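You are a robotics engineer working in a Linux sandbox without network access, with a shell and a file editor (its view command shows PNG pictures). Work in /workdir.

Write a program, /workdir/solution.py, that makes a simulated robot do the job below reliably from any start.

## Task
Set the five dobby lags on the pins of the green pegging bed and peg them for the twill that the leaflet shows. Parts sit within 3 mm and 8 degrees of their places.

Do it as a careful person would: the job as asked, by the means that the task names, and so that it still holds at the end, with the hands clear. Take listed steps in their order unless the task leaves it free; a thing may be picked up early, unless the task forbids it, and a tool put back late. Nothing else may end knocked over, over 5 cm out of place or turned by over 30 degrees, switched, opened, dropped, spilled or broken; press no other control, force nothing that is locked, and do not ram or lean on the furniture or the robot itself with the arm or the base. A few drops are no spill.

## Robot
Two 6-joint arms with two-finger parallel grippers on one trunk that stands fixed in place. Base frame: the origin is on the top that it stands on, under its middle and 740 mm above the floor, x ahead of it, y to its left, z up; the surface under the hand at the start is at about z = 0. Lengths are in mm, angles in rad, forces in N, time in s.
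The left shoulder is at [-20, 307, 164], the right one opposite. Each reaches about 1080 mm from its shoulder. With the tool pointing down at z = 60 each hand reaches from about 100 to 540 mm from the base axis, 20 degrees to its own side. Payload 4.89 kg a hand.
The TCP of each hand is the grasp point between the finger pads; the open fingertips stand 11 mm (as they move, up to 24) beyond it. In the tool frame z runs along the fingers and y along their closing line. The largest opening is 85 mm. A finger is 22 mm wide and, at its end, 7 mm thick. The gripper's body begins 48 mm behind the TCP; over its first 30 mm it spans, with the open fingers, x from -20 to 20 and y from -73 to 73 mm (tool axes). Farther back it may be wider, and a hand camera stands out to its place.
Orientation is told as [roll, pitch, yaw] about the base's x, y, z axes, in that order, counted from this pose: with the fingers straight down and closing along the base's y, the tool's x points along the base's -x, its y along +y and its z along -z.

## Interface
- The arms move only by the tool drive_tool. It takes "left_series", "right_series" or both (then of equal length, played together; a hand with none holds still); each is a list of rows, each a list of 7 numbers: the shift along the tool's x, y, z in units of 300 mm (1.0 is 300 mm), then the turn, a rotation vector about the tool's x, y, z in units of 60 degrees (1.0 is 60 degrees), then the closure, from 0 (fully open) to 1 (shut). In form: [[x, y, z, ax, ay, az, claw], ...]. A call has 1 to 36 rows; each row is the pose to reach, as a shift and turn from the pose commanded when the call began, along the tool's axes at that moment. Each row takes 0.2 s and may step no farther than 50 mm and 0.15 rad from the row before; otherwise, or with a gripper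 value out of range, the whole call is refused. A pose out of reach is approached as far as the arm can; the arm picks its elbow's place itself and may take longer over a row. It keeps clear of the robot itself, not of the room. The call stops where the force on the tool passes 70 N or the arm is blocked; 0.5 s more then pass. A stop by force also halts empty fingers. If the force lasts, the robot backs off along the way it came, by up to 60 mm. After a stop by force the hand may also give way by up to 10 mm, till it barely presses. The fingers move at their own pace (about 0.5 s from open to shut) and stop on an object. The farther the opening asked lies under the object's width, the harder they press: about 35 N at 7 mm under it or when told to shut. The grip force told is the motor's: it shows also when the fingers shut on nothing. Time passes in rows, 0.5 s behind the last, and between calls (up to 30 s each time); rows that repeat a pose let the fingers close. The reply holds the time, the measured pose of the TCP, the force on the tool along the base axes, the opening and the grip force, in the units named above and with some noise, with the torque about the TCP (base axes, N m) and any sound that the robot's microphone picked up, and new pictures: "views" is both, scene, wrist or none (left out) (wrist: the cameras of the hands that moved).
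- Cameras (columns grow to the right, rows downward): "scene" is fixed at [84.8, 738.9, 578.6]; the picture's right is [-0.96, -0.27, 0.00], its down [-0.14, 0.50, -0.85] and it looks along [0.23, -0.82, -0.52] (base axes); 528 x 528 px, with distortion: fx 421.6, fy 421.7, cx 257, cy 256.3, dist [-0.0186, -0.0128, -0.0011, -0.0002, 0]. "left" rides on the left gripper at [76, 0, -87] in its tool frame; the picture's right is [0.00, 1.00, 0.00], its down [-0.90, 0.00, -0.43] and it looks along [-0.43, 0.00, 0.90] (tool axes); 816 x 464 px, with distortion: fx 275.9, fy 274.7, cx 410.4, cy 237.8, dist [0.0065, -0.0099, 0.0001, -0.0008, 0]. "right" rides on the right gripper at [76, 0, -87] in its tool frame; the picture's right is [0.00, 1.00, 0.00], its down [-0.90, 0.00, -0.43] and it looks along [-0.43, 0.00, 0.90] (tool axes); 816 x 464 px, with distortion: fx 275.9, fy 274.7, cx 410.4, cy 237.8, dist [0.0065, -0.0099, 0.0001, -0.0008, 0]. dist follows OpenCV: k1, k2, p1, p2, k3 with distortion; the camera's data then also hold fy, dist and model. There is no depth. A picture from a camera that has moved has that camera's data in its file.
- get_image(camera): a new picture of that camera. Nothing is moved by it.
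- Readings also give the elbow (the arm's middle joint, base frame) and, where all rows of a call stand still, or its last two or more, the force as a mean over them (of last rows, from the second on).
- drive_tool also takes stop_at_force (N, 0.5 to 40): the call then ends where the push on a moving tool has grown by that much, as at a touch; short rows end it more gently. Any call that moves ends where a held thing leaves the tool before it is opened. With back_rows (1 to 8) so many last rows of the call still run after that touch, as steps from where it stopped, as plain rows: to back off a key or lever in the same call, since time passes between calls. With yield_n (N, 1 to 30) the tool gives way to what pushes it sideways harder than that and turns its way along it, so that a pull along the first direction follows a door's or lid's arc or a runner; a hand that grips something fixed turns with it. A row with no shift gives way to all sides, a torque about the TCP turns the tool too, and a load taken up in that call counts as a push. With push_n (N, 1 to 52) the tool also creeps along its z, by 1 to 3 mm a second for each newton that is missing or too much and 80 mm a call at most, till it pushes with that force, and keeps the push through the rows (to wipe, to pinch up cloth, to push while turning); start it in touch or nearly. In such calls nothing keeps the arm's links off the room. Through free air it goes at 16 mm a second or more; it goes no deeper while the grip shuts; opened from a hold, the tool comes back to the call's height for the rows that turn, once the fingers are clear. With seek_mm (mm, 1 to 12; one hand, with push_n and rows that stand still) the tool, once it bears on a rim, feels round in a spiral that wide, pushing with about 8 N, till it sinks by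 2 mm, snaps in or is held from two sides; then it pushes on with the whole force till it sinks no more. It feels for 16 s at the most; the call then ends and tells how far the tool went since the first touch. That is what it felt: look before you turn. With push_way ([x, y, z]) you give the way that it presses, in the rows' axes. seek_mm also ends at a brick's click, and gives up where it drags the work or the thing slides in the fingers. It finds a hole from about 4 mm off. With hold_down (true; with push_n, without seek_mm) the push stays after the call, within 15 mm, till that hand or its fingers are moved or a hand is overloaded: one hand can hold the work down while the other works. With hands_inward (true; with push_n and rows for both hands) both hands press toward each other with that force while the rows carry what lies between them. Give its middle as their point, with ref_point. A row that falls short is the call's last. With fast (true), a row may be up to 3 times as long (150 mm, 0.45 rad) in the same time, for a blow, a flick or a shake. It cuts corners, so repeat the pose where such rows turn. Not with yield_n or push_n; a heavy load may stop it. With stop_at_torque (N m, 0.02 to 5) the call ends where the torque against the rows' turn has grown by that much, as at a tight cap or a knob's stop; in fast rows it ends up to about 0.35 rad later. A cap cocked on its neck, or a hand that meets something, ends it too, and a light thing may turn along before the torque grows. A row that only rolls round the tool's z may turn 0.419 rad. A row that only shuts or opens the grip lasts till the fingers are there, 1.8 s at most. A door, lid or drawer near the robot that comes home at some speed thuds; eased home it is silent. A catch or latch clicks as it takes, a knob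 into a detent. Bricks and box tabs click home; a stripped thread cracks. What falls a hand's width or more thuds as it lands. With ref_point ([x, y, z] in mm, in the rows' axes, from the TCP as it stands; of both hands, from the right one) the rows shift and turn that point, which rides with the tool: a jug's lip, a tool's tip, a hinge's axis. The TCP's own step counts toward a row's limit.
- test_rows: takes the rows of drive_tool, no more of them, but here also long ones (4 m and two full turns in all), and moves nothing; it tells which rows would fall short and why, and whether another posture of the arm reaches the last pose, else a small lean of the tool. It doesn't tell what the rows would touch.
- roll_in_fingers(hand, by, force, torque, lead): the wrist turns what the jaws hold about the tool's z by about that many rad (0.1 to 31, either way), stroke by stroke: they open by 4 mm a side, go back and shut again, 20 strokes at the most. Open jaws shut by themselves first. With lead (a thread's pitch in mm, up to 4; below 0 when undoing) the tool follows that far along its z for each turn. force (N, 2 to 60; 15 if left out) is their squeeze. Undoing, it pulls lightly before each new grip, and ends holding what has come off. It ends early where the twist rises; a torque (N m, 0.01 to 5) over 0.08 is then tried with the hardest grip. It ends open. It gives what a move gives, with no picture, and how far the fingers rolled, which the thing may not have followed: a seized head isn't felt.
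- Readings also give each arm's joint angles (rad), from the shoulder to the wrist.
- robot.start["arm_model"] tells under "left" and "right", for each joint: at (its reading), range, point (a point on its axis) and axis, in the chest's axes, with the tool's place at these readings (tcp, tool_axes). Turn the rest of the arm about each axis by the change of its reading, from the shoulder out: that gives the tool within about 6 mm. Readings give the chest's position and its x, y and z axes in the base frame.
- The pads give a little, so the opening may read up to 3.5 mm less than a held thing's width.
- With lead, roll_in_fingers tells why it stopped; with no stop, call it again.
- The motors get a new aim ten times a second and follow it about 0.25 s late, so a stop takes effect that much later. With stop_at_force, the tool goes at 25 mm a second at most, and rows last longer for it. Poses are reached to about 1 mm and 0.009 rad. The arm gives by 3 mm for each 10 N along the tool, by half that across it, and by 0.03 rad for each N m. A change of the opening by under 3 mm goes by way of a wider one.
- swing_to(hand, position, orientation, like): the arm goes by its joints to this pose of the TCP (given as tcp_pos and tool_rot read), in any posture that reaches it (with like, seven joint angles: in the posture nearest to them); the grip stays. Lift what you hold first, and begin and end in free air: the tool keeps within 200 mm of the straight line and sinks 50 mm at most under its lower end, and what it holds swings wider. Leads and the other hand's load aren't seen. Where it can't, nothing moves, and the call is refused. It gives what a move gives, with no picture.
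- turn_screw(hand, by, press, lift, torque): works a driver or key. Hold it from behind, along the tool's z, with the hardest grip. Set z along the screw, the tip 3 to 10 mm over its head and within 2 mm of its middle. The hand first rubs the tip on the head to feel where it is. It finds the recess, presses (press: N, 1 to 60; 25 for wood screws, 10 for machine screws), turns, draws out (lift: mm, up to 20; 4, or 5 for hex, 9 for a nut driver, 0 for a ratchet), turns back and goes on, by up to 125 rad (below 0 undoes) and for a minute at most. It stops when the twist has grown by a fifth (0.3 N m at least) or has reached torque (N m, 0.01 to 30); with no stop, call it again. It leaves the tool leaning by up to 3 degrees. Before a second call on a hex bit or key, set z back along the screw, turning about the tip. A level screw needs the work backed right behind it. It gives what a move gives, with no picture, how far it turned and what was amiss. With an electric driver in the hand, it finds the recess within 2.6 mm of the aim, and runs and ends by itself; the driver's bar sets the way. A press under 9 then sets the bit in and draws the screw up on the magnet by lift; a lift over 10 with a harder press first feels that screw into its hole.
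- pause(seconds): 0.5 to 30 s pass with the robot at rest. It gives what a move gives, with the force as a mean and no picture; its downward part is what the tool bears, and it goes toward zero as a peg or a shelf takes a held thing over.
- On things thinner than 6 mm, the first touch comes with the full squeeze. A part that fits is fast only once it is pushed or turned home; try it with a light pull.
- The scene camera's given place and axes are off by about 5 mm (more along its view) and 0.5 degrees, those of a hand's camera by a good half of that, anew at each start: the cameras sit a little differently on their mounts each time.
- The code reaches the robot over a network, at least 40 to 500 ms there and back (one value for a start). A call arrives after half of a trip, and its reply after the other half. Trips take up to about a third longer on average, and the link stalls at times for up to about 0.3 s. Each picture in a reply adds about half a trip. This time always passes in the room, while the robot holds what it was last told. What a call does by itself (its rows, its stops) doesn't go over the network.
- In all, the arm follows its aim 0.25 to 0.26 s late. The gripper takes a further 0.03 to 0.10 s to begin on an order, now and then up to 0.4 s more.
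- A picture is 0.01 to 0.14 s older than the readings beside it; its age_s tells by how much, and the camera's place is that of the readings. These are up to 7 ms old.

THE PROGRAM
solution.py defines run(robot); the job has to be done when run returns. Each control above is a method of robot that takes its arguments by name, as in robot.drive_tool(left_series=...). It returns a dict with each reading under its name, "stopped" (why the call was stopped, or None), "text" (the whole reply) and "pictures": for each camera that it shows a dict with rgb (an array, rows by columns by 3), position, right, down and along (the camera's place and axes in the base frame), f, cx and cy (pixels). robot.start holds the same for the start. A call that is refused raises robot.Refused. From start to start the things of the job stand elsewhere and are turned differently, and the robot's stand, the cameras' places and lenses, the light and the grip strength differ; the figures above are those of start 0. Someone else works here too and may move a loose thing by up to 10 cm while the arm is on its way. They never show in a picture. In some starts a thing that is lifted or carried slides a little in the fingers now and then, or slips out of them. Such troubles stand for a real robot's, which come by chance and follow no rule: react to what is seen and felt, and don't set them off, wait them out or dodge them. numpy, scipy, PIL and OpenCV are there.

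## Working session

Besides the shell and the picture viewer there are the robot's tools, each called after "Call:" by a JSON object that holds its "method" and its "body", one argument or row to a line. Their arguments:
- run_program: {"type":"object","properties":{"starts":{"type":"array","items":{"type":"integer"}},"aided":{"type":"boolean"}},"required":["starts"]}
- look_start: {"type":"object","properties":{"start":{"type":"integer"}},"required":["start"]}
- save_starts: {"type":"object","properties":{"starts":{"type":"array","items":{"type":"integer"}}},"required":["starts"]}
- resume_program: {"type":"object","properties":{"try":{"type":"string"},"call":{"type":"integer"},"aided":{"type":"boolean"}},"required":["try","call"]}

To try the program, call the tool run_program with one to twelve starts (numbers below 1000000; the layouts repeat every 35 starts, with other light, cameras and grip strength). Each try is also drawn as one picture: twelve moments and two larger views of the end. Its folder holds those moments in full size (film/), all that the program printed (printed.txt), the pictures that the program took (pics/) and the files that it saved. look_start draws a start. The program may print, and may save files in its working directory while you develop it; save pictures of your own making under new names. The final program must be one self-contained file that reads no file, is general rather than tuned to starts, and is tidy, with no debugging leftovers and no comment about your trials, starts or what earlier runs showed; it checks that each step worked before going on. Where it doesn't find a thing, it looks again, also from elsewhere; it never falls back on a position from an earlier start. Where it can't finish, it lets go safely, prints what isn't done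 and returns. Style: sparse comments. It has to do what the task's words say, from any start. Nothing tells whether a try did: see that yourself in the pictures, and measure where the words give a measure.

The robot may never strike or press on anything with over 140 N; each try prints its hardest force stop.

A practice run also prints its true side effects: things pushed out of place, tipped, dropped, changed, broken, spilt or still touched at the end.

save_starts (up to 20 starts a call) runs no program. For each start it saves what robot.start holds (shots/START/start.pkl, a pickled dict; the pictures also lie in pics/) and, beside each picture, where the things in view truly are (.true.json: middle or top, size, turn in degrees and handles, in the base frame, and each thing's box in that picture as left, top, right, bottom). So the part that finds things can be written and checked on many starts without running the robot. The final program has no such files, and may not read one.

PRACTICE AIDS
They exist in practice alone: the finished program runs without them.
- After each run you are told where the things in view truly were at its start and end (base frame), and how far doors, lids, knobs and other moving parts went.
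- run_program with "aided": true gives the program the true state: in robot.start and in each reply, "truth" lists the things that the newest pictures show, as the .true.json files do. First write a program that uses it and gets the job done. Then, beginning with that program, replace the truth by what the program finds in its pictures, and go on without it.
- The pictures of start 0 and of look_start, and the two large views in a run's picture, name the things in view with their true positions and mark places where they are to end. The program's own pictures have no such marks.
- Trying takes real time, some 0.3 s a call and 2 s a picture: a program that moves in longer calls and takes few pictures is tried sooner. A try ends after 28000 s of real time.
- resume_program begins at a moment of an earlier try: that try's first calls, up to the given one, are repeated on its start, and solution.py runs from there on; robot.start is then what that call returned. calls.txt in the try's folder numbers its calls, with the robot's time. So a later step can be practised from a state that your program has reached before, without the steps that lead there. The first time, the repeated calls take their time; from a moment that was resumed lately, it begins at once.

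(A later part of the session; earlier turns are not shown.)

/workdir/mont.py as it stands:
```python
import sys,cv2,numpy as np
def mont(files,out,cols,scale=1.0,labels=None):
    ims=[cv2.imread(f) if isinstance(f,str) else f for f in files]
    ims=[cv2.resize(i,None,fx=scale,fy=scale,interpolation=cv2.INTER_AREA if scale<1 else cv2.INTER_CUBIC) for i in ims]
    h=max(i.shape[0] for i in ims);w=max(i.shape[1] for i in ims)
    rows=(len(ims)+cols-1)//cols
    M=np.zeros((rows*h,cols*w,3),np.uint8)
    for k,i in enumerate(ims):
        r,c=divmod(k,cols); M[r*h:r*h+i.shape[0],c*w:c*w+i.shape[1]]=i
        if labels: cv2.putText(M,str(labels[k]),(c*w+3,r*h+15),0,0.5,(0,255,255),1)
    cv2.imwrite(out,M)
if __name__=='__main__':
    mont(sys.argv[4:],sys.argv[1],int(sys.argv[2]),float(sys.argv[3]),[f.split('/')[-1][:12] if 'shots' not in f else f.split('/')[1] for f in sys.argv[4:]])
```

View /workdir/tmp/m1.png

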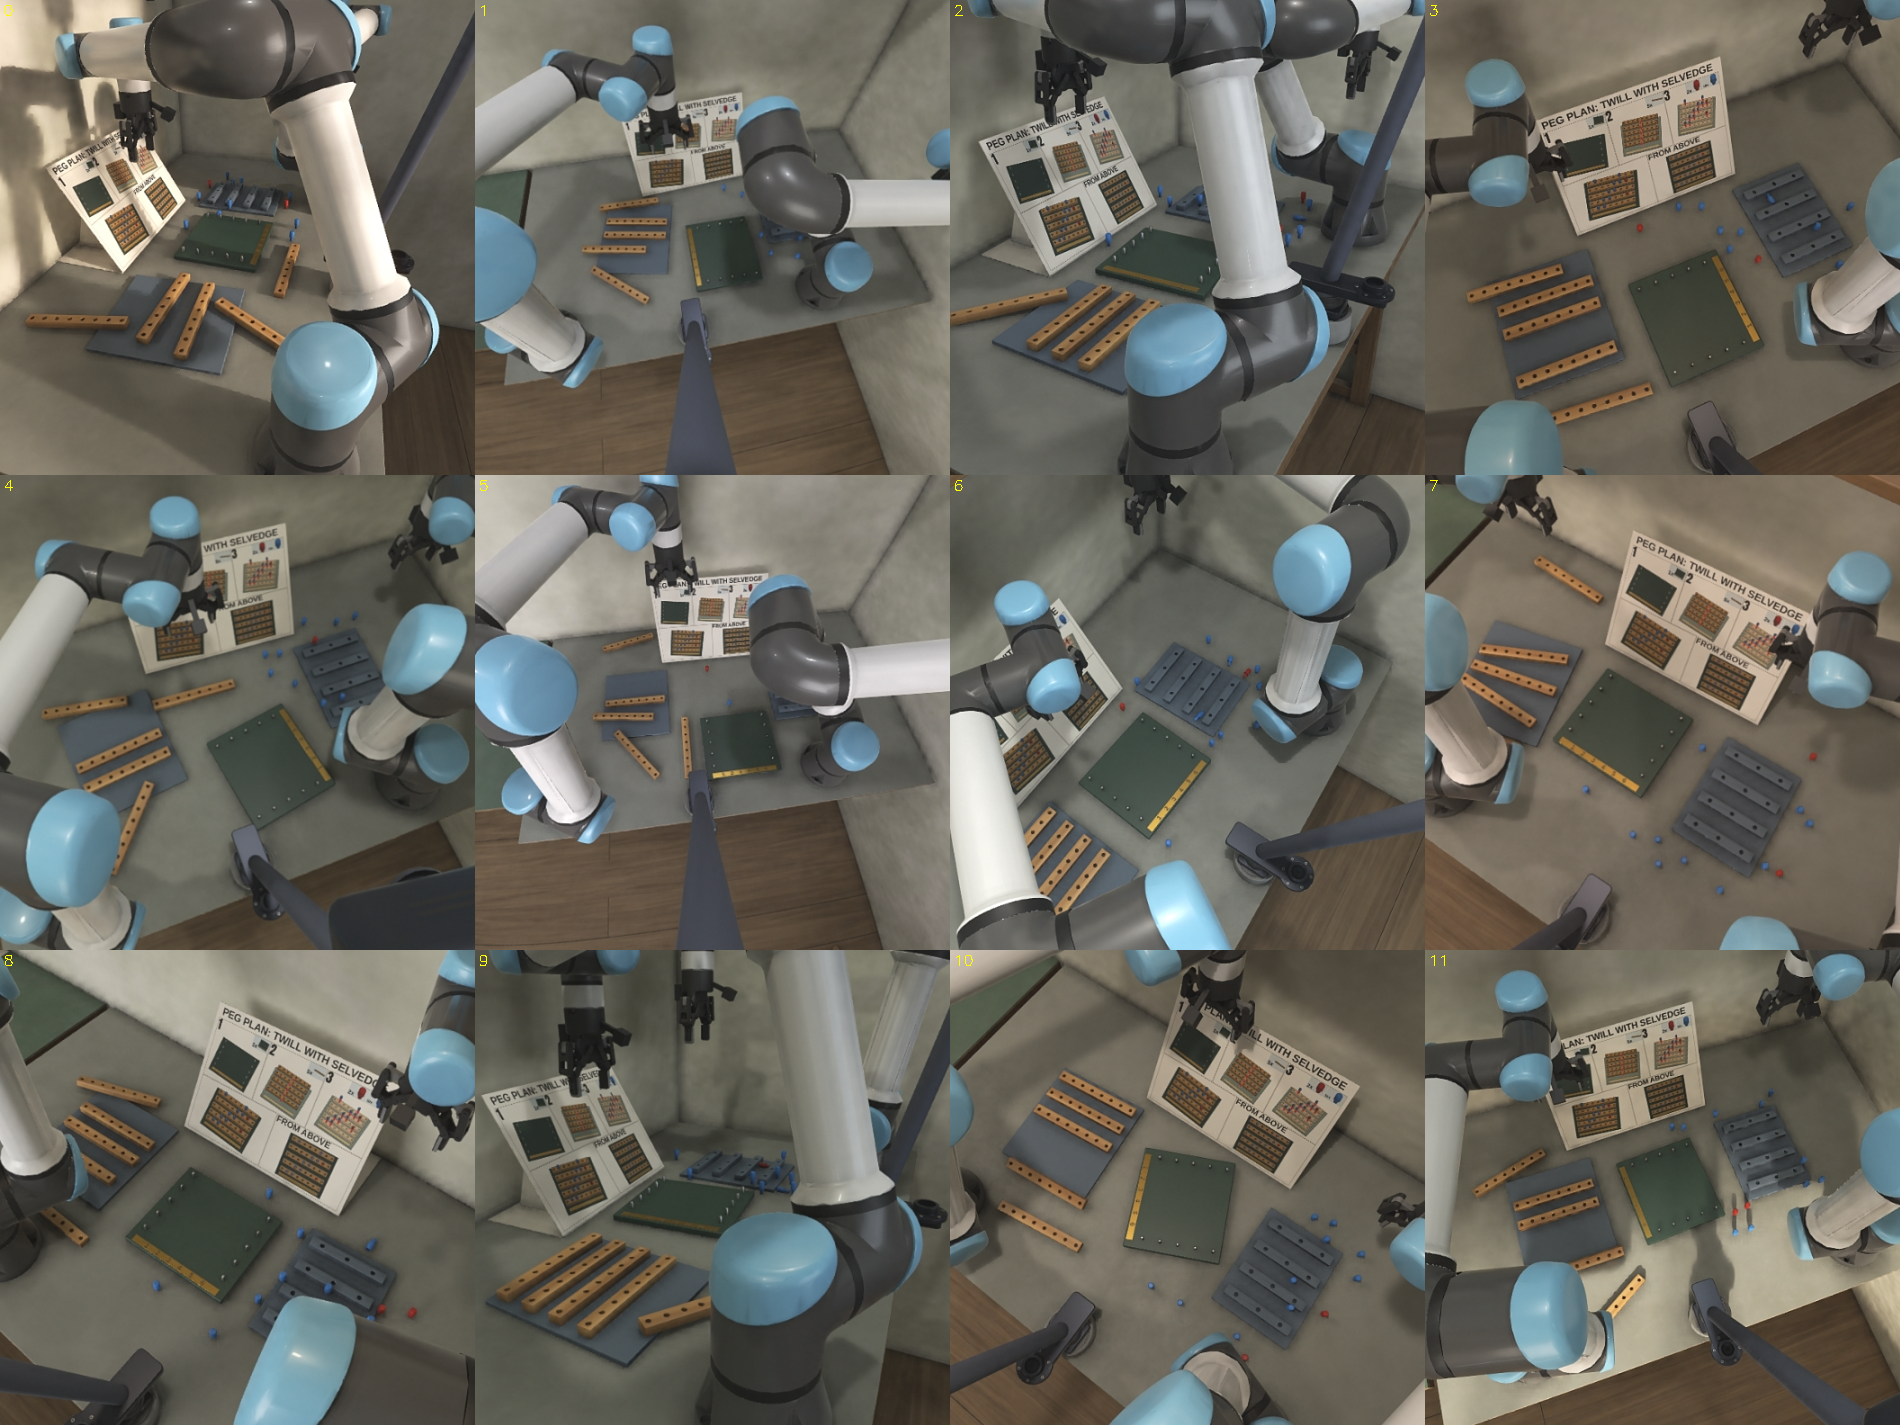

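View /workdir/tmp/m2.png

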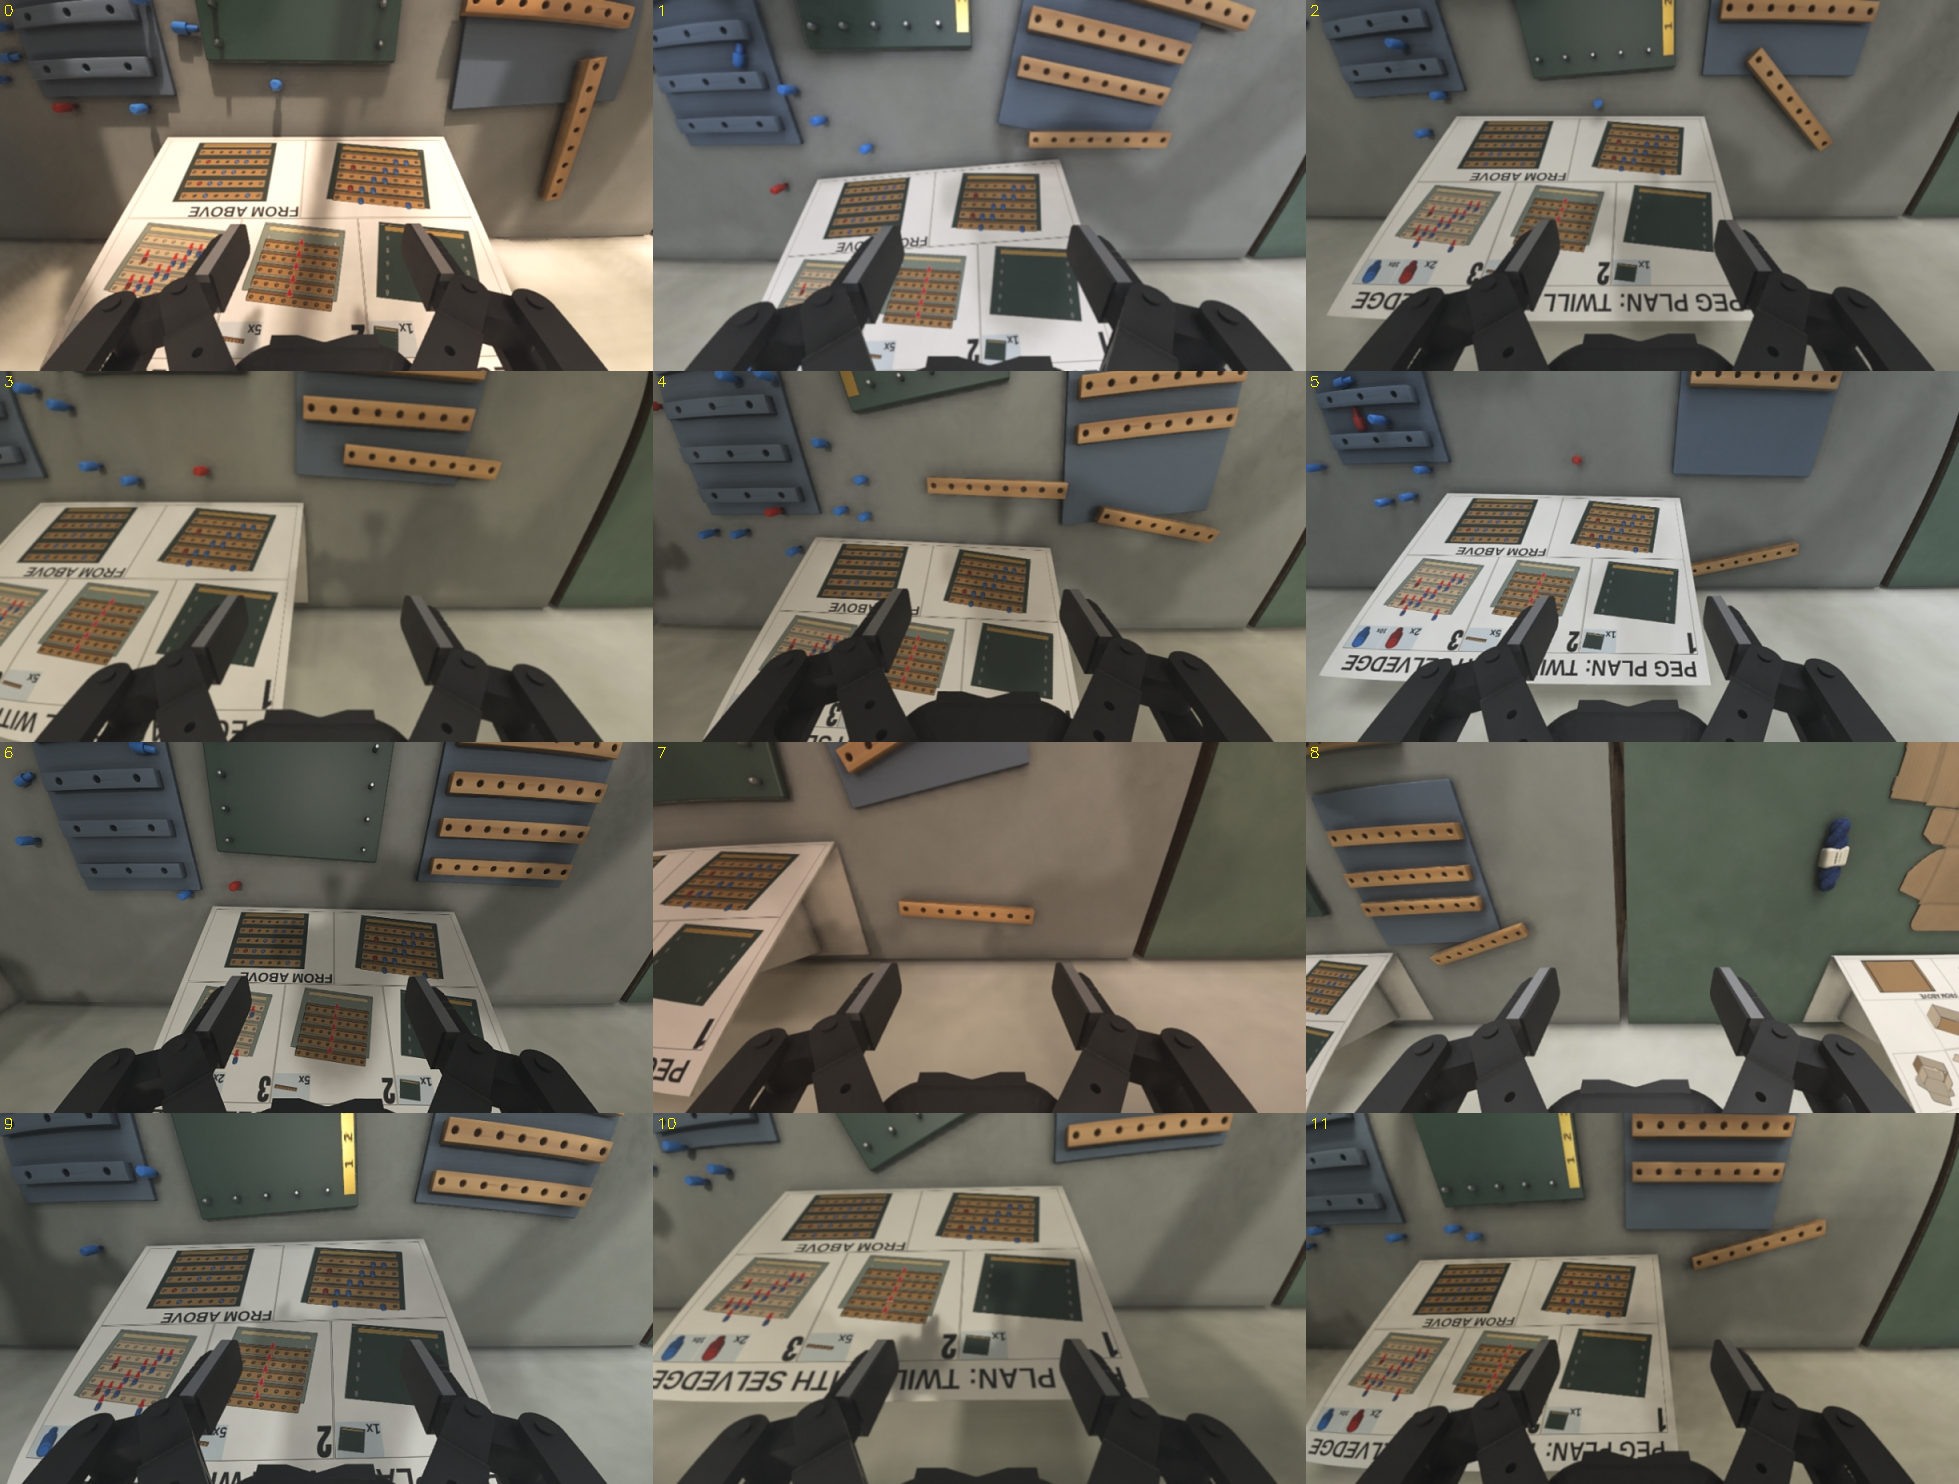

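```bash
cd /workdir; cat > summ.py <<'E'
import json,pickle,numpy as np
def truth(s):
    T={}
    for c in ('scene','left','right'):
        for t in json.load(open(f'shots/{s}/pics/000_{c}.true.json'))['things']:
            T[(t['name'],tuple(t['centre']))]=t
    return list(T.values())
if __name__=='__main__':
  for s in range(35):
    T=truth(s); d=pickle.load(open(f'shots/{s}/start.pkl','rb'))
    bed=[t for t in T if 'bed' in t['name']]
    lags=[t for t in T if 'lag' in t['name']]
    pegs=[t for t in T if 'peg' in t['name'] and 'bed' not in t['name']]
    oth=[t['name'] for t in T if t not in bed+lags+pegs]
    print(s,'bed',[(b['centre'][:2],b['yaw']) for b in bed],'L',np.round(d['left_tcp_pos']),'R',np.round(d['right_tcp_pos']),'sc',np.round(d['pictures']['scene']['position']),oth, d['arm_model']['left']['point'][0])
    print('   lags',[(int(t['centre'][0]),int(t['centre'][1]),int(t['centre'][2]),int(t['yaw']),t['tilt']) for t in lags])
    print('   pegs',len(pegs),[(t['name'][0],int(t['centre'][0]),int(t['centre'][1]),int(t['centre'][2]),t['tilt']) for t in pegs])
E
python3 summ.py | cut -c1-420
```

```text
0 bed [([340.0, -125.0], -90.0)] L [553. -93. 256.] R [ 138. -657.  299.] sc [ 85. 739. 579.] [] [60.0, 420.0, 0.0]
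   lags [(156, -38, 8, 88, 0), (313, 194, 17, -86, 0), (390, 177, 17, 88, 0), (185, 188, 14, 154, 4), (548, 273, 14, -169, 3)]
   pegs 10 [('b', 163, -256, 16, 0), ('b', 436, -523, 6, 90), ('b', 208, -437, 16, 0), ('b', 506, -351, 16, 0), ('r', 212, -370, 16, 0), ('b', 167, -181, 16, 0), ('b', 385, -307, 25, 0), ('b', 462, -547, 16, 0), ('b', 398, -512, 16, 0), ('r', 503, -458, 16, 0)]
1 bed [([237.0, -134.0], -180.0)] L [475. -10. 283.] R [ 163. -676.  243.] sc [-94. -12. 839.] [] [60.0, 420.0, 0.0]
   lags [(180, 216, 13, 52, 5), (305, 228, 17, -101, 0), (347, 155, 17, -100, 0), (400, 145, 17, -100, 0), (481, 169, 17, -90, 0)]
   pegs 10 [('b', 494, -195, 16, 0), ('b', 234, -412, 16, 0), ('b', 171, -381, 16, 0), ('r', 368, -509, 16, 0), ('b', 363, -343, 15, 90), ('b', 302, -485, 25, 0), ('b', 408, -288, 16, 0), ('r', 564, -363, 16, 0), ('b', 451, -257, 16, 0), ('b', 310, -515, 16, 0)]
2 bed [([353.0, -74.0], -176.0)] L [561. -17. 311.] R [ 154. -659.  275.] sc [-245.  946.  648.] [] [60.0, 420.0, 0.0]
   lags [(287, 207, 17, -90, 0), (341, 207, 17, -90, 0), (395, 207, 17, -90, 0), (519, 237, 14, -130, 4)]
   pegs 11 [('b', 160, -329, 16, 0), ('b', 193, -490, 16, 0), ('b', 390, -526, 16, 0), ('b', 517, -77, 16, 0), ('r', 223, -528, 16, 0), ('b', 193, -423, 6, 90), ('b', 564, -377, 16, 0), ('b', 436, -357, 25, 0), ('b', 505, -327, 16, 0), ('r', 202, -310, 16, 0), ('b', 169, -275, 16, 0)]
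3 bed [([254.0, -84.0], -1.0)] L [548. 122. 269.] R [ 574. -512.  333.] sc [  34.  104. 1103.] [] [60.0, 420.0, 0.0]
   lags [(163, 172, 8, -97, 0), (265, 208, 17, -93, 0), (370, 203, 17, -93, 0), (424, 200, 17, -93, 0), (480, 253, 17, 84, 0)]
   pegs 10 [('b', 323, -434, 25, 0), ('b', 387, -268, 16, 0), ('b', 358, -224, 16, 0), ('r', 309, -272, 16, 0), ('b', 223, -436, 16, 0), ('b', 505, -163, 16, 0), ('b', 485, -214, 16, 0), ('b', 438, -377, 15, 90), ('r', 492, -56, 16, 0), ('b', 410, -226, 16, 0)]
4 bed [([207.0, -124.0], 10.0)] L [474. -28. 286.] R [ 489. -579.  248.] sc [ -76.   78. 1102.] [] [60.0, 420.0, 0.0]
   lags [(175, 232, 14, 140, 4), (306, 203, 17, -83, 0), (359, 209, 17, -83, 0), (445, -9, 13, 88, 2), (504, 265, 15, 79, 9)]
   pegs 10 [('b', 383, -264, 16, 0), ('b', 480, -261, 16, 0), ('b', 520, -448, 16, 0), ('r', 480, -363, 25, 0), ('b', 552, -364, 16, 0), ('b', 303, -359, 25, 0), ('b', 520, -506, 16, 0), ('b', 490, -224, 16, 0), ('r', 326, -494, 25, 0), ('b', 304, -307, 25, 0)]
5 bed [([168.0, -152.0], -90.0)] L [561.   7. 326.] R [ 155. -659.  348.] sc [-96.  -9. 841.] [] [60.0, 420.0, 0.0]
   lags [(175, 197, 13, 38, 3), (181, 27, 8, 178, 0), (375, 198, 17, -91, 0), (319, 241, 17, -98, 0), (671, 230, 8, -76, 0)]
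   pegs 10 [('b', 372, -428, 15, 90), ('b', 353, -541, 16, 0), ('b', 236, -498, 16, 0), ('r', 424, -425, 15, 90), ('b', 501, -345, 16, 0), ('b', 554, -437, 16, 0), ('b', 492, -542, 16, 0), ('b', 290, -514, 16, 0), ('r', 486, -84, 16, 0), ('b', 545, -389, 16, 0)]
6 bed [([326.0, -34.0], -94.0)] L [475.   8. 286.] R [ 595. -460.  334.] sc [  18.  264. 1106.] [] [60.0, 420.0, 0.0]
   lags [(289, 279, 17, -92, 0), (343, 277, 17, -92, 0), (397, 275, 17, -92, 0), (451, 273, 17, -92, 0)]
   pegs 11 [('b', 246, -438, 16, 0), ('b', 164, -291, 16, 0), ('b', 225, -215, 16, 0), ('b', 409, -449, 16, 0), ('r', 266, -418, 6, 90), ('b', 216, -394, 16, 0), ('b', 325, -427, 6, 90), ('b', 494, -226, 16, 0), ('b', 232, -184, 16, 0), ('r', 479, -142, 16, 0), ('b', 301, -230, 15, 90)]
7 bed [([375.0, 154.0], -91.0)] L [596. 528. 260.] R [ 545. -134.  314.] sc [  51. -126. 1149.] [] [60.0, 420.0, 0.0]
   lags [(181, 436, 8, -74, 0), (277, 442, 17, 89, 0), (343, 446, 17, -78, 0), (406, 464, 17, -66, 0), (648, 507, 8, 86, 0)]
   pegs 10 [('b', 187, -204, 16, 0), ('b', 405, -300, 16, 0), ('b', 431, -21, 16, 0), ('b', 213, 145, 16, 0), ('r', 280, -292, 16, 0), ('b', 198, -112, 16, 0), ('b', 186, 6, 16, 0), ('b', 421, -270, 16, 0), ('b', 205, -44, 16, 0), ('r', 545, -242, 16, 0)]
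8 bed [([345.0, 124.0], -87.0)] L [377. 846. 310.] R [ 542. -147.  347.] sc [ -64. -272.  998.] [] [60.0, 420.0, 0.0]
   lags [(308, 464, 17, 92, 0), (173, 405, 8, 90, 0), (374, 459, 17, -87, 0), (428, 462, 17, -87, 0), (511, 538, 16, -70, 11)]
   pegs 10 [('b', 380, -243, 25, 0), ('b', 458, -38, 16, 0), ('b', 533, -162, 6, 90), ('b', 497, 70, 16, 0), ('r', 446, -297, 16, 0), ('b', 186, -32, 16, 0), ('b', 353, -67, 25, 0), ('b', 290, -56, 16, 0), ('b', 191, 113, 16, 0), ('r', 416, -249, 16, 0)]
9 bed [([384.0, -43.0], -175.0)] L [560.  31. 264.] R [ 478. -293.  336.] sc [-50. 813. 449.] [] [60.0, 420.0, 0.0]
   lags [(192, 270, 14, 55, 5), (311, 291, 17, -94, 0), (365, 287, 17, -94, 0), (419, 283, 17, -94, 0), (473, 278, 17, -94, 0)]
   pegs 10 [('b', 220, -217, 6, 90), ('b', 297, -216, 25, 0), ('b', 264, -187, 16, 0), ('b', 281, -427, 16, 0), ('b', 196, -214, 16, 0), ('b', 456, -197, 16, 0), ('b', 556, -315, 16, 0), ('r', 304, -335, 15, 90), ('b', 216, -272, 16, 0), ('b', 253, -275, 25, 0)]
10 bed [([363.0, -22.0], -155.0)] L [627.  88. 301.] R [ 488. -417.  263.] sc [ 120. -201. 1056.] [] [60.0, 420.0, 0.0]
   lags [(219, 262, 13, -84, 27), (132, 207, 8, -82, 0), (361, 300, 17, -84, 0), (415, 306, 17, -84, 0), (469, 312, 17, -84, 0)]
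   pegs 10 [('b', 513, -288, 16, 0), ('b', 501, -416, 16, 0), ('b', 309, -348, 25, 0), ('b', 526, -330, 16, 0), ('r', 170, -325, 16, 0), ('b', 195, -288, 16, 0), ('b', 361, -322, 25, 0), ('b', 181, -152, 16, 0), ('b', 449, -435, 16, 0), ('r', 342, -415, 16, 0)]
11 bed [([339.0, -18.0], -177.0)] L [533. 176. 301.] R [ 568. -376.  294.] sc [ -25.  132. 1094.] [] [60.0, 420.0, 0.0]
   lags [(220, 257, 13, -90, 30), (86, 218, 8, 120, 0), (365, 280, 17, -90, 0), (419, 280, 17, -90, 0), (525, 381, 8, 107, 0)]
   pegs 10 [('b', 511, -217, 16, 0), ('b', 497, -354, 16, 0), ('b', 523, -396, 16, 0), ('b', 169, -137, 16, 0), ('r', 220, -158, 16, 0), ('b', 230, -369, 16, 0), ('b', 510, -85, 16, 0), ('b', 167, -180, 16, 0), ('b', 294, -388, 25, 0), ('r', 226, -195, 16, 0)]
12 bed [([377.0, -11.0], 5.0)] L [554.  86. 324.] R [ 558. -478.  344.] sc [-302.  637. 1277.] [] [60.0, 420.0, 0.0]
   lags [(214, 351, 15, -136, 5), (111, -46, 8, -105, 0), (344, 376, 17, -103, 0), (412, 288, 17, -96, 0), (494, 347, 17, 70, 0)]
   pegs 10 [('b', 362, -355, 15, 90), ('b', 359, -305, 25, 0), ('b', 275, -400, 11, 110), ('b', 275, -207, 25, 0), ('r', 528, -395, 16, 0), ('b', 217, -210, 16, 0), ('b', 215, -258, 16, 0), ('b', 513, -330, 16, 0), ('b', 215, -136, 16, 0), ('r', 329, -433, 16, 0)]
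13 bed [([295.0, 40.0], -90.0)] L [550. 110. 257.] R [ 502. -336.  257.] sc [  12.   86. 1111.] [] [60.0, 420.0, 0.0]
   lags [(74, 168, 8, 89, 0), (272, 334, 17, -90, 0), (326, 333, 17, -90, 0), (445, 78, 8, 86, 0), (508, 365, 13, -62, 5)]
   pegs 10 [('b', 163, -73, 16, 0), ('b', 257, -285, 25, 0), ('b', 119, -48, 16, 0), ('b', 370, -310, 25, 0), ('r', 494, -212, 16, 0), ('b', 357, -161, 25, 0), ('b', 325, -157, 25, 0), ('b', 145, 97, 16, 0), ('b', 236, -127, 16, 0), ('r', 376, -371, 16, 0)]
14 bed [([233.0, -11.0], 77.0)] L [560.  34. 280.] R [ 422. -429.  252.] sc [ -69. -170. 1105.] [] [60.0, 420.0, 0.0]
   lags [(169, 272, 13, -126, 4), (304, 276, 17, -90, 0), (358, 275, 17, -90, 0), (412, 275, 17, -90, 0), (605, 340, 8, 102, 0)]
   pegs 10 [('b', 477, -446, 16, 0), ('b', 494, -256, 16, 0), ('b', 307, -261, 15, 90), ('b', 471, -413, 16, 0), ('r', 348, -191, 16, 0), ('b', 536, -301, 16, 0), ('b', 318, -473, 6, 90), ('b', 225, -367, 16, 0), ('r', 408, -195, 16, 0), ('b', 269, -179, 16, 0)]
15 bed [([247.0, -10.0], 90.0)] L [557.  64. 288.] R [ 520. -466.  260.] sc [ -85. 1113.  841.] [] [60.0, 420.0, 0.0]
   lags [(254, 377, 17, -72, 0), (211, 219, 15, -168, 4), (381, 280, 17, -90, 0), (435, 280, 17, -90, 0), (498, 246, 17, 94, 0)]
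   pegs 10 [('b', 503, -72, 16, 0), ('b', 489, -299, 16, 0), ('b', 387, -177, 16, 0), ('b', 454, 56, 16, 0), ('r', 478, -38, 16, 0), ('b', 410, -392, 25, 0), ('b', 270, -179, 6, 90), ('b', 229, -287, 16, 0), ('r', 343, -380, 25, 0), ('b', 549, -328, 16, 0)]
16 bed [([226.0, -67.0], -142.0)] L [474.  11. 274.] R [ 492. -449.  343.] sc [  89.  -40. 1116.] [] [60.0, 420.0, 0.0]
   lags [(177, 208, 14, -47, 4), (311, 230, 17, -90, 0), (365, 230, 17, -90, 0), (419, 230, 17, -90, 0), (473, 230, 17, -90, 0)]
   pegs 10 [('b', 246, -423, 25, 0), ('b', 288, -454, 16, 0), ('b', 511, -354, 16, 0), ('b', 190, -392, 16, 0), ('r', 550, -307, 16, 0), ('b', 515, -465, 16, 0), ('b', 417, -269, 25, 0), ('b', 490, 9, 16, 0), ('b', 333, -265, 25, 0), ('r', 562, -357, 16, 0)]
17 bed [([306.0, 10.0], -93.0)] L [561.   7. 305.] R [ 591. -552.  289.] sc [ -45.  -18. 1102.] [] [60.0, 420.0, 0.0]
   lags [(198, 285, 17, -90, 0), (252, 285, 17, -90, 0), (306, 285, 17, -90, 0), (360, 285, 17, -90, 0), (501, 299, 14, 167, 3)]
   pegs 10 [('b', 468, -421, 16, 0), ('b', 192, -223, 25, 0), ('b', 467, -371, 16, 0), ('b', 248, -251, 25, 0), ('r', 293, -139, 6, 90), ('b', 449, -146, 16, 0), ('b', 378, -412, 16, 0), ('b', 199, -172, 16, 0), ('r', 159, -97, 16, 0), ('b', 251, -361, 15, 90)]
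18 bed [([374.0, -98.0], -96.0)] L [473. -43. 274.] R [ 167. -680.  336.] sc [-97.  -6. 839.] [] [60.0, 420.0, 0.0]
   lags [(124, -40, 8, -81, 0), (212, 220, 16, 9, 4), (366, 182, 17, -89, 0), (420, 182, 17, -89, 0), (480, 273, 17, -92, 0)]
   pegs 10 [('b', 520, -335, 6, 90), ('b', 496, -517, 16, 0), ('b', 197, -90, 16, 0), ('r', 202, -442, 16, 0), ('b', 376, -300, 11, 112), ('b', 477, -453, 25, 0), ('b', 514, -363, 16, 0), ('b', 246, -403, 25, 0), ('r', 456, -275, 16, 0), ('p', 624, -108, 133, 0)]
19 bed [([312.0, -84.0], 0.0)] L [475.   9. 267.] R [ 142. -650.  318.] sc [-33. 728. 535.] [] [60.0, 420.0, 0.0]
   lags [(251, 175, 17, -88, 0), (103, 202, 8, 96, 0), (358, 180, 17, -88, 0), (417, 251, 17, 91, 0), (479, 119, 17, -94, 0)]
   pegs 10 [('b', 372, -455, 15, 90), ('b', 183, -305, 16, 0), ('b', 426, -407, 15, 90), ('b', 462, -479, 11, 112), ('r', 257, -505, 16, 0), ('b', 536, -371, 16, 0), ('b', 425, -526, 16, 0), ('b', 372, -545, 16, 0), ('b', 497, -385, 16, 0), ('b', 369, -376, 25, 0)]
20 bed [([336.0, -25.0], 84.0)] L [549. 114. 309.] R [ 577. -402.  342.] sc [ 120.  -25. 1094.] [] [60.0, 420.0, 0.0]
   lags [(168, 269, 14, -155, 3), (194, 168, 15, -169, 4), (363, 288, 17, -88, 0), (417, 290, 17, -88, 0), (471, 292, 17, -88, 0)]
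   pegs 10 [('b', 531, -417, 16, 0), ('b', 540, -300, 16, 0), ('b', 507, -254, 16, 0), ('b', 366, -404, 16, 0), ('r', 173, -334, 16, 0), ('b', 555, -336, 16, 0), ('b', 392, -303, 27, 0), ('b', 507, -49, 16, 0), ('b', 226, -396, 16, 0), ('r', 256, -443, 16, 0)]
21 bed [([334.0, -11.0], -91.0)] L [561. -16. 335.] R [ 488. -397.  344.] sc [  15. -208. 1035.] [] [60.0, 420.0, 0.0]
   lags [(238, 301, 16, 68, 9), (327, 289, 17, -89, 0), (381, 290, 17, -89, 0), (437, 330, 17, -86, 0), (489, 292, 17, -89, 0)]
   pegs 10 [('b', 535, -371, 16, 0), ('b', 415, -170, 16, 0), ('b', 483, -389, 25, 0), ('r', 207, -370, 16, 0), ('b', 192, -119, 16, 0), ('b', 416, -443, 16, 0), ('b', 477, -28, 16, 0), ('b', 336, -179, 16, 0), ('r', 264, -409, 16, 0), ('b', 198, -321, 16, 0)]
22 bed [([344.0, 12.0], -92.0)] L [580. 179. 304.] R [ 628. -326.  264.] sc [-88.  -1. 848.] [] [60.0, 420.0, 0.0]
   lags [(250, 306, 17, -91, 0), (164, 161, 8, -95, 0), (335, 332, 17, -108, 0), (412, 303, 17, -91, 0), (466, 302, 17, -91, 0)]
   pegs 10 [('b', 162, -201, 16, 0), ('b', 233, -327, 25, 0), ('b', 555, -215, 16, 0), ('b', 178, -245, 16, 0), ('r', 507, -132, 16, 0), ('b', 205, -144, 16, 0), ('b', 520, -243, 16, 0), ('b', 342, -265, 25, 0), ('b', 508, -345, 16, 0), ('r', 336, -140, 16, 0)]
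23 bed [([288.0, -58.0], -89.0)] L [610.  66. 267.] R [ 519. -578.  264.] sc [  36.   47. 1130.] [] [60.0, 420.0, 0.0]
   lags [(92, 211, 14, -25, 3), (243, 240, 17, -97, 0), (296, 233, 17, -97, 0), (350, 226, 17, -97, 0), (404, 219, 17, -97, 0)]
   pegs 10 [('b', 421, -437, 25, 0), ('b', 309, -226, 16, 0), ('b', 152, -132, 16, 0), ('b', 258, -207, 16, 0), ('r', 400, -495, 16, 0), ('b', 371, -299, 25, 0), ('b', 405, -274, 25, 0), ('b', 456, -197, 16, 0), ('r', 302, -452, 25, 0), ('b', 496, -418, 16, 0)]
24 bed [([296.0, -2.0], 160.0)] L [652.  53. 247.] R [ 467. -466.  291.] sc [-94.   1. 842.] [] [60.0, 420.0, 0.0]
   lags [(185, 264, 8, 107, 0), (309, 336, 17, -89, 0), (372, 298, 17, -88, 0), (426, 300, 17, -88, 0), (602, 395, 8, 82, 0)]
   pegs 10 [('b', 353, -196, 16, 0), ('b', 508, -201, 16, 0), ('b', 513, -232, 16, 0), ('b', 516, -308, 16, 0), ('b', 359, -378, 25, 0), ('b', 471, -177, 16, 0), ('b', 525, -399, 16, 0), ('b', 444, -436, 16, 0), ('p', 644, -13, 133, 0), ('p', 365, -300, 12, 0)]
25 bed [([245.0, 90.0], -90.0)] L [592. 457. 314.] R [ 547. -126.  307.] sc [ -43.   -4. 1119.] [] [60.0, 420.0, 0.0]
   lags [(31, 210, 8, -79, 0), (401, 445, 17, 89, 0), (303, 395, 17, -99, 0), (209, 375, 17, -88, 0)]
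   pegs 11 [('b', 73, -191, 16, 0), ('b', 153, -304, 25, 0), ('b', 96, -38, 16, 0), ('r', 343, -56, 16, 0), ('b', 131, -136, 25, 0), ('b', 171, -117, 16, 0), ('b', 75, -216, 16, 180), ('b', 250, -138, 25, 0), ('r', 422, -238, 16, 0), ('b', 365, -218, 25, 0), ('b', 212, -324, 16, 0)]
26 bed [([367.0, 89.0], -86.0)] L [544. 135. 248.] R [ 645. -398.  281.] sc [  62.   20. 1168.] [] [60.0, 420.0, 0.0]
   lags [(273, 377, 17, -93, 0), (327, 374, 17, -93, 0), (381, 371, 17, -93, 0), (198, 374, 8, -91, 0), (547, 409, 15, -173, 4)]
   pegs 10 [('b', 177, -95, 16, 0), ('b', 237, -338, 16, 0), ('b', 368, -337, 16, 0), ('b', 298, -251, 25, 0), ('r', 235, -177, 7, 90), ('b', 251, -261, 16, 0), ('b', 454, -128, 25, 0), ('b', 438, -241, 16, 90), ('b', 338, -109, 25, 0), ('r', 505, -295, 16, 0)]
27 bed [([318.0, 49.0], 0.0)] L [537. 162. 250.] R [ 489. -356.  337.] sc [ 23. 893. 538.] [] [60.0, 420.0, 0.0]
   lags [(261, 330, 17, -90, 0), (315, 330, 17, -90, 0), (365, 364, 17, 95, 0), (585, 374, 8, 76, 0)]
   pegs 11 [('b', 223, -366, 16, 0), ('b', 456, -266, 16, 0), ('b', 335, -139, 25, 0), ('b', 409, -274, 25, 0), ('r', 503, -275, 16, 0), ('b', 149, -322, 16, 0), ('b', 415, -406, 6, 90), ('b', 389, -105, 16, 0), ('b', 365, -321, 25, 0), ('r', 240, -164, 25, 0), ('b', 170, -290, 16, 0)]
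28 bed [([345.0, -98.0], -90.0)] L [561.  11. 251.] R [ 471. -408.  312.] sc [  18.   18. 1088.] [] [60.0, 420.0, 0.0]
   lags [(150, 210, 13, 42, 4), (289, 230, 17, -97, 0), (197, 70, 17, 5, 5), (366, 215, 17, -88, 0), (598, 264, 8, 74, 0)]
   pegs 10 [('b', 371, -508, 16, 0), ('b', 212, -247, 16, 0), ('b', 489, -100, 16, 0), ('b', 193, -193, 16, 0), ('r', 312, -408, 25, 0), ('b', 232, -471, 16, 0), ('b', 515, -328, 16, 0), ('b', 213, -293, 16, 0), ('b', 198, -463, 16, 0), ('r', 466, -516, 16, 0)]
29 bed [([396.0, -110.0], 179.0)] L [473. -37. 301.] R [ 390. -471.  297.] sc [  75.  -24. 1110.] [] [60.0, 420.0, 0.0]
   lags [(122, 157, 8, -92, 0), (288, 234, 17, -92, 0), (361, 130, 17, 90, 0), (401, 179, 17, -87, 0), (531, 228, 14, -164, 3)]
   pegs 10 [('b', 178, -212, 16, 0), ('b', 229, -293, 16, 0), ('b', 211, -120, 16, 0), ('r', 543, -401, 16, 0), ('b', 367, -429, 25, 0), ('b', 437, -339, 25, 0), ('b', 320, -531, 16, 0), ('b', 530, -460, 16, 0), ('r', 493, -531, 16, 0), ('b', 215, -369, 16, 0)]
30 bed [([245.0, -10.0], -90.0)] L [560. -28. 302.] R [ 484. -589.  254.] sc [-102.   -0.  836.] [] [60.0, 420.0, 0.0]
   lags [(160, 287, 17, -87, 0), (214, 290, 17, -87, 0), (267, 293, 17, -87, 0), (342, 261, 17, 108, 0), (47, 232, 8, -91, 0)]
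   pegs 8 [('b', 292, -185, 16, 0), ('b', 411, -389, 16, 0), ('b', 384, -112, 16, 0), ('b', 403, -163, 16, 0), ('b', 345, -451, 16, 0), ('b', 472, -245, 16, 0), ('p', 533, -8, 133, 0), ('p', 265, -300, 12, 0)]
31 bed [([379.0, 3.0], -103.0)] L [557.  65. 338.] R [ 503. -400.  260.] sc [  65. -142. 1108.] [] [60.0, 420.0, 0.0]
   lags [(151, 279, 13, -144, 3), (301, 303, 17, -90, 0), (355, 304, 17, -90, 0), (409, 304, 17, -90, 0), (463, 305, 17, -90, 0)]
   pegs 10 [('b', 368, -370, 25, 0), ('b', 566, -307, 16, 0), ('b', 170, -82, 16, 0), ('b', 174, -204, 16, 0), ('r', 186, -325, 16, 0), ('b', 490, -174, 16, 0), ('b', 324, -435, 16, 0), ('b', 529, -320, 16, 0), ('b', 398, -182, 16, 0), ('r', 565, -261, 16, 0)]
32 bed [([295.0, 40.0], -90.0)] L [528. 189. 338.] R [ 608. -261.  264.] sc [ -86.   -2. 1074.] [] [60.0, 420.0, 0.0]
   lags [(230, 342, 17, -87, 0), (19, 189, 8, 125, 0), (329, 343, 17, -88, 0), (383, 345, 17, -88, 0), (491, 402, 14, 64, 6)]
   pegs 10 [('b', 511, -234, 16, 0), ('b', 438, -140, 16, 0), ('b', 198, -316, 25, 0), ('r', 507, -293, 16, 0), ('b', 162, -38, 16, 0), ('b', 137, -221, 16, 0), ('b', 456, -173, 16, 0), ('b', 311, -297, 25, 0), ('r', 473, -335, 16, 0), ('b', 196, -196, 25, 0)]
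33 bed [([359.0, -94.0], -91.0)] L [637.  54. 280.] R [ 472. -422.  269.] sc [-97.  -7. 840.] [] [60.0, 420.0, 0.0]
   lags [(181, 220, 14, 139, 4), (142, -68, 8, -89, 0), (358, 184, 17, -89, 0), (615, 274, 8, 96, 0), (466, 185, 17, -89, 0)]
   pegs 10 [('b', 506, -230, 16, 0), ('b', 545, -404, 16, 0), ('b', 402, -290, 16, 0), ('r', 370, -276, 16, 0), ('b', 499, -402, 16, 0), ('b', 498, -334, 16, 0), ('b', 337, -307, 25, 0), ('b', 529, -514, 16, 0), ('b', 387, -517, 6, 90), ('p', 637, -139, 133, 0)]
34 bed [([298.0, 170.0], -1.0)] L [599. 492. 313.] R [558. -63. 332.] sc [-155. 1113.  953.] [] [60.0, 420.0, 0.0]
   lags [(215, 478, 15, 99, 11), (306, 443, 17, -93, 0), (360, 439, 17, -93, 0), (413, 436, 17, -93, 0), (461, 483, 17, -94, 0)]
   pegs 10 [('b', 497, 179, 16, 0), ('b', 365, -44, 25, 0), ('b', 483, -4, 16, 0), ('r', 490, -260, 16, 0), ('b', 333, 35, 16, 0), ('b', 212, -197, 16, 0), ('b', 480, -190, 16, 0), ('b', 492, -44, 16, 0), ('b', 225, -276, 16, 0), ('b', 330, -71, 25, 0)]
```

```bash
cd /workdir; python3 -c "
import cv2
from mont import mont
a=cv2.imread('shots/0/pics/000_left.png')[160:420,100:620][::-1,::-1]
b=cv2.imread('shots/5/pics/000_left.png')[140:400,20:540][::-1,::-1]
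mont([a.copy(),b.copy()],'tmp/m3.png',1,3.0)
"
```

```text
(no output)
```

View /workdir/tmp/m3.png

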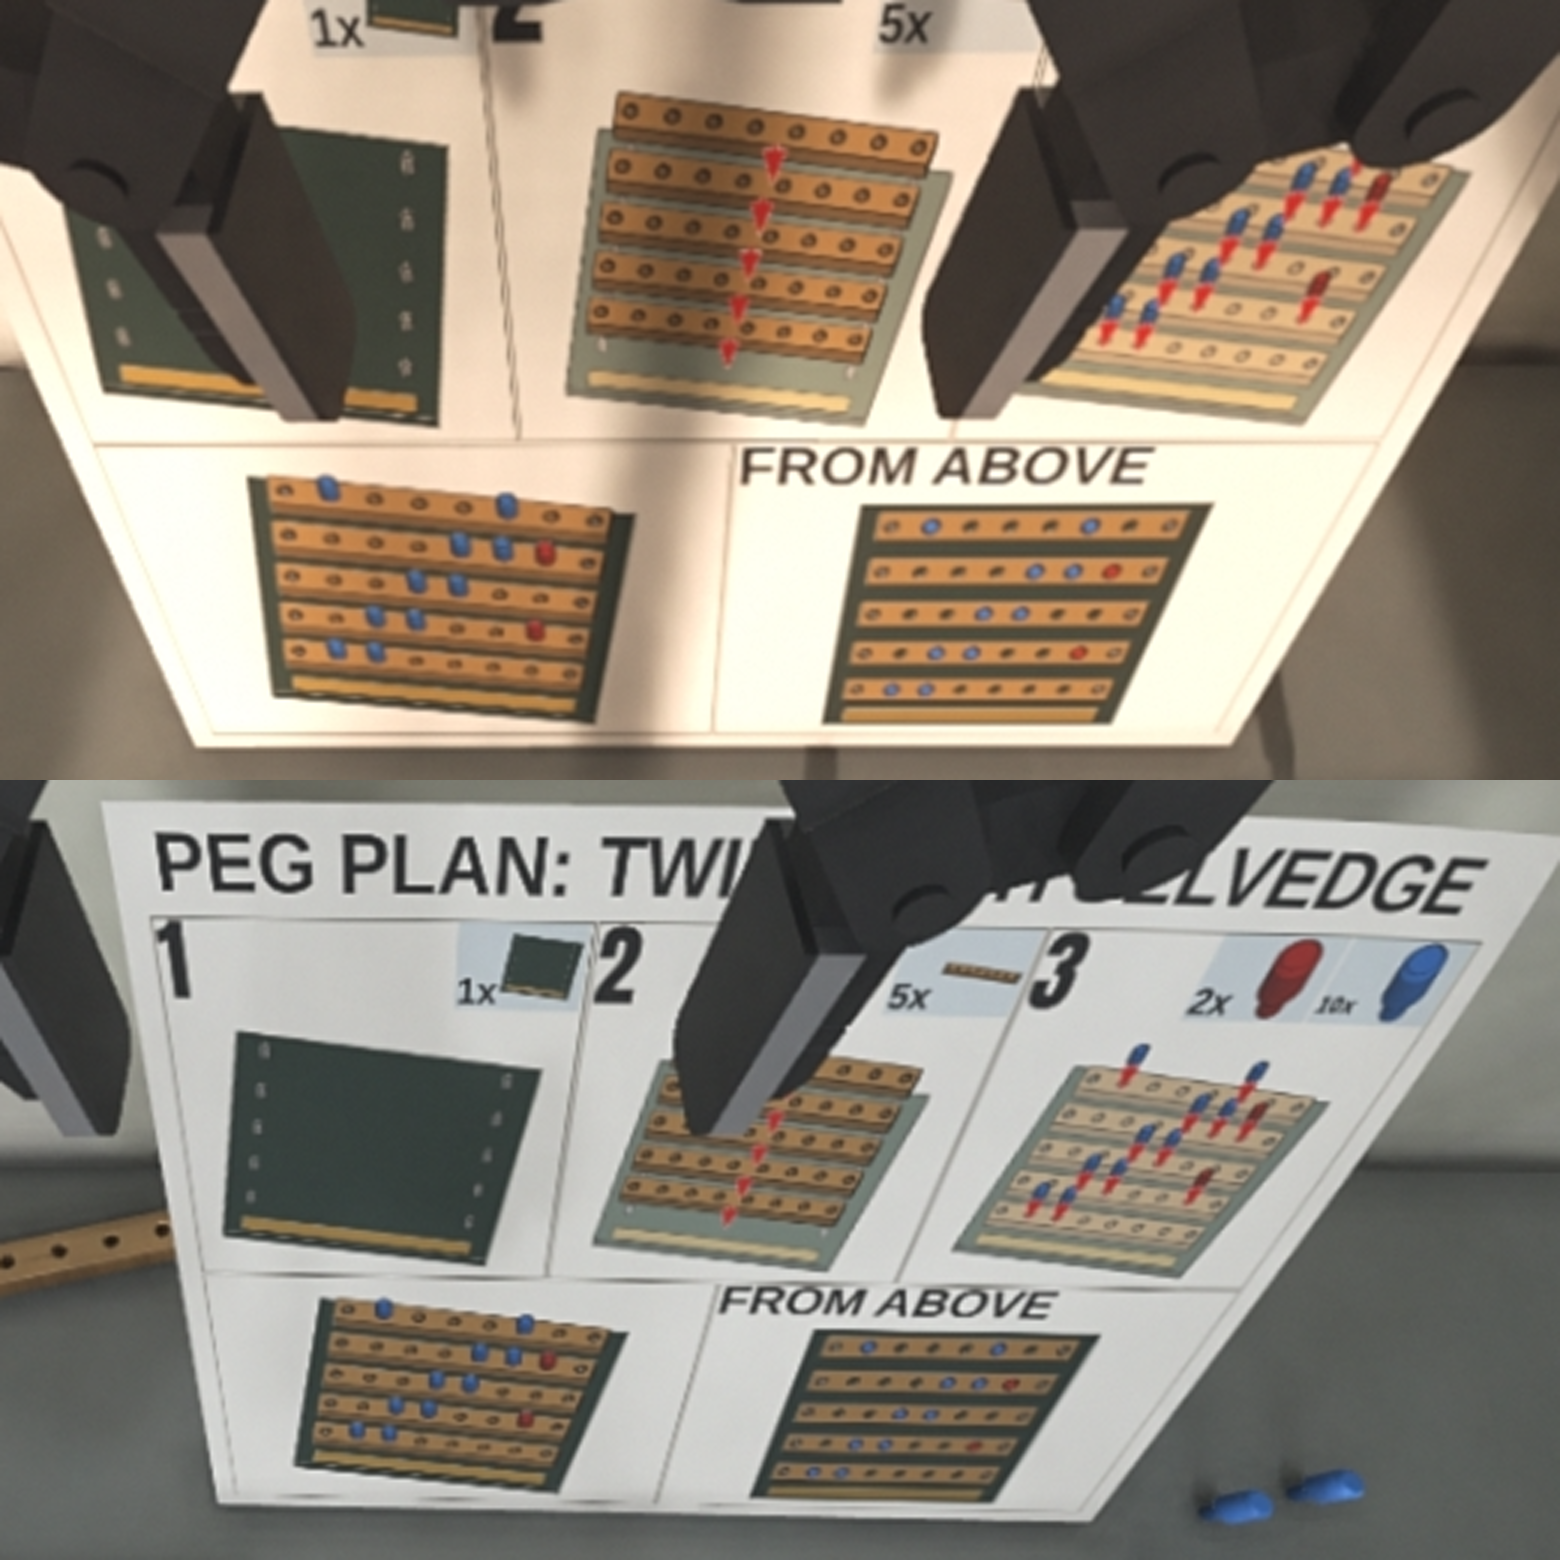

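```bash
cd /workdir; mkdir -p exp; cat > exp/base.py <<'E'
import numpy as np, pickle, os, time
from scipy.spatial.transform import Rotation as Rot
R0=np.diag([-1.,1.,-1.])
def rpy2R(r): return Rot.from_euler('xyz',r).as_matrix()@R0
def R2rpy(R): return Rot.from_matrix(R@R0).as_euler('xyz')
class Bot:
    def __init__(s,robot):
        s.r=robot; s.last=robot.start; s.claw={'left':0.,'right':0.}; s.log=[]
    def pose(s,h): return rpy2R(s.last[h+'_tool_rot']),np.array(s.last[h+'_tcp_pos'])
    def rows(s,h,R,p,claw=None,step=45,hold=0):
        Rc,pc=s.pose(h); claw=s.claw[h] if claw is None else claw
        d=Rc.T@(np.array(p,float)-pc); w=Rot.from_matrix(Rc.T@R).as_rotvec()
        n=int(max(1,np.ceil(np.linalg.norm(d)/step),np.ceil(np.linalg.norm(w)/.14)))
        rows=[[*(d*k/n/300),*(w*k/n/(np.pi/3)),claw] for k in range(1,n+1)]
        return [[float(x) for x in r] for r in rows+[rows[-1]]*hold]
    def move(s,h,rpy,p,claw=None,step=45,hold=0,**kw):
        R=rpy2R(rpy) if np.ndim(rpy)==1 else rpy
        rows=s.rows(h,R,p,claw,step,hold)
        if claw is not None: s.claw[h]=claw
        s.last=s.r.drive_tool(**{h+'_series':rows},**kw); s.log.append(s.last)
        l=s.last
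        print(h,'->',np.round(p,1),'got',l[h+'_tcp_pos'],l[h+'_tool_rot'],'F',l[h+'_contact_force'],'open',l[h+'_opening'],l[h+'_gripper_force'],'stop',l['stopped'],'t',l['time'])
        return s.last
    def snap(s,c):
        r=s.r.get_image(camera=c); s.log.append(r); return r
    def save(s,n='log.pkl'): pickle.dump(s.log,open(n,'wb'))
E
cat > exp/e1.py <<'E'
def run(robot):
    b=Bot(robot); print(os.getcwd(), os.path.exists('/workdir/exp/base.py'), dir(robot))
    b.move('left',[0,0,0],[400,-125,260])
    r=b.snap('left'); print(r.keys()); print(r['text'])
    b.move('left',[0,-0.0,0],[340,-125,120],views='wrist'); print(b.last['text'])
    b.move('left',[0,0,0],[300,-215,60],views='wrist')
    b.move('left',[0,0,0],[300,-215,200])
    b.move('left',[0,0,0],[400,-320,130],views='wrist')
    b.move('left',[0,0,0],[506,-351,130],views='wrist')
    b.move('left',[0,0,0],[506,-351,40],views='wrist')
    b.move('left',[0,0,0],[506,-351,200])
    b.move('left',[0,0,0],[390,177,200],views='wrist')
    b.move('left',[0,0,0],[390,177,70],views='wrist')
    for c in (0.25,.5,.7,.85,1.0):
        b.move('left',[0,0,0],[390,177,70],claw=c,hold=3,views='wrist')
    print(robot.test_rows(right_series=[[0,1.0,0.5,0,0,0,0]]))
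    print(robot.test_rows(right_series=[[-0.1,0.9,0.9,0,0,0,0]]))
    b.save()
E
cat exp/base.py exp/e1.py > solution.py
```

```text
(no output)
```

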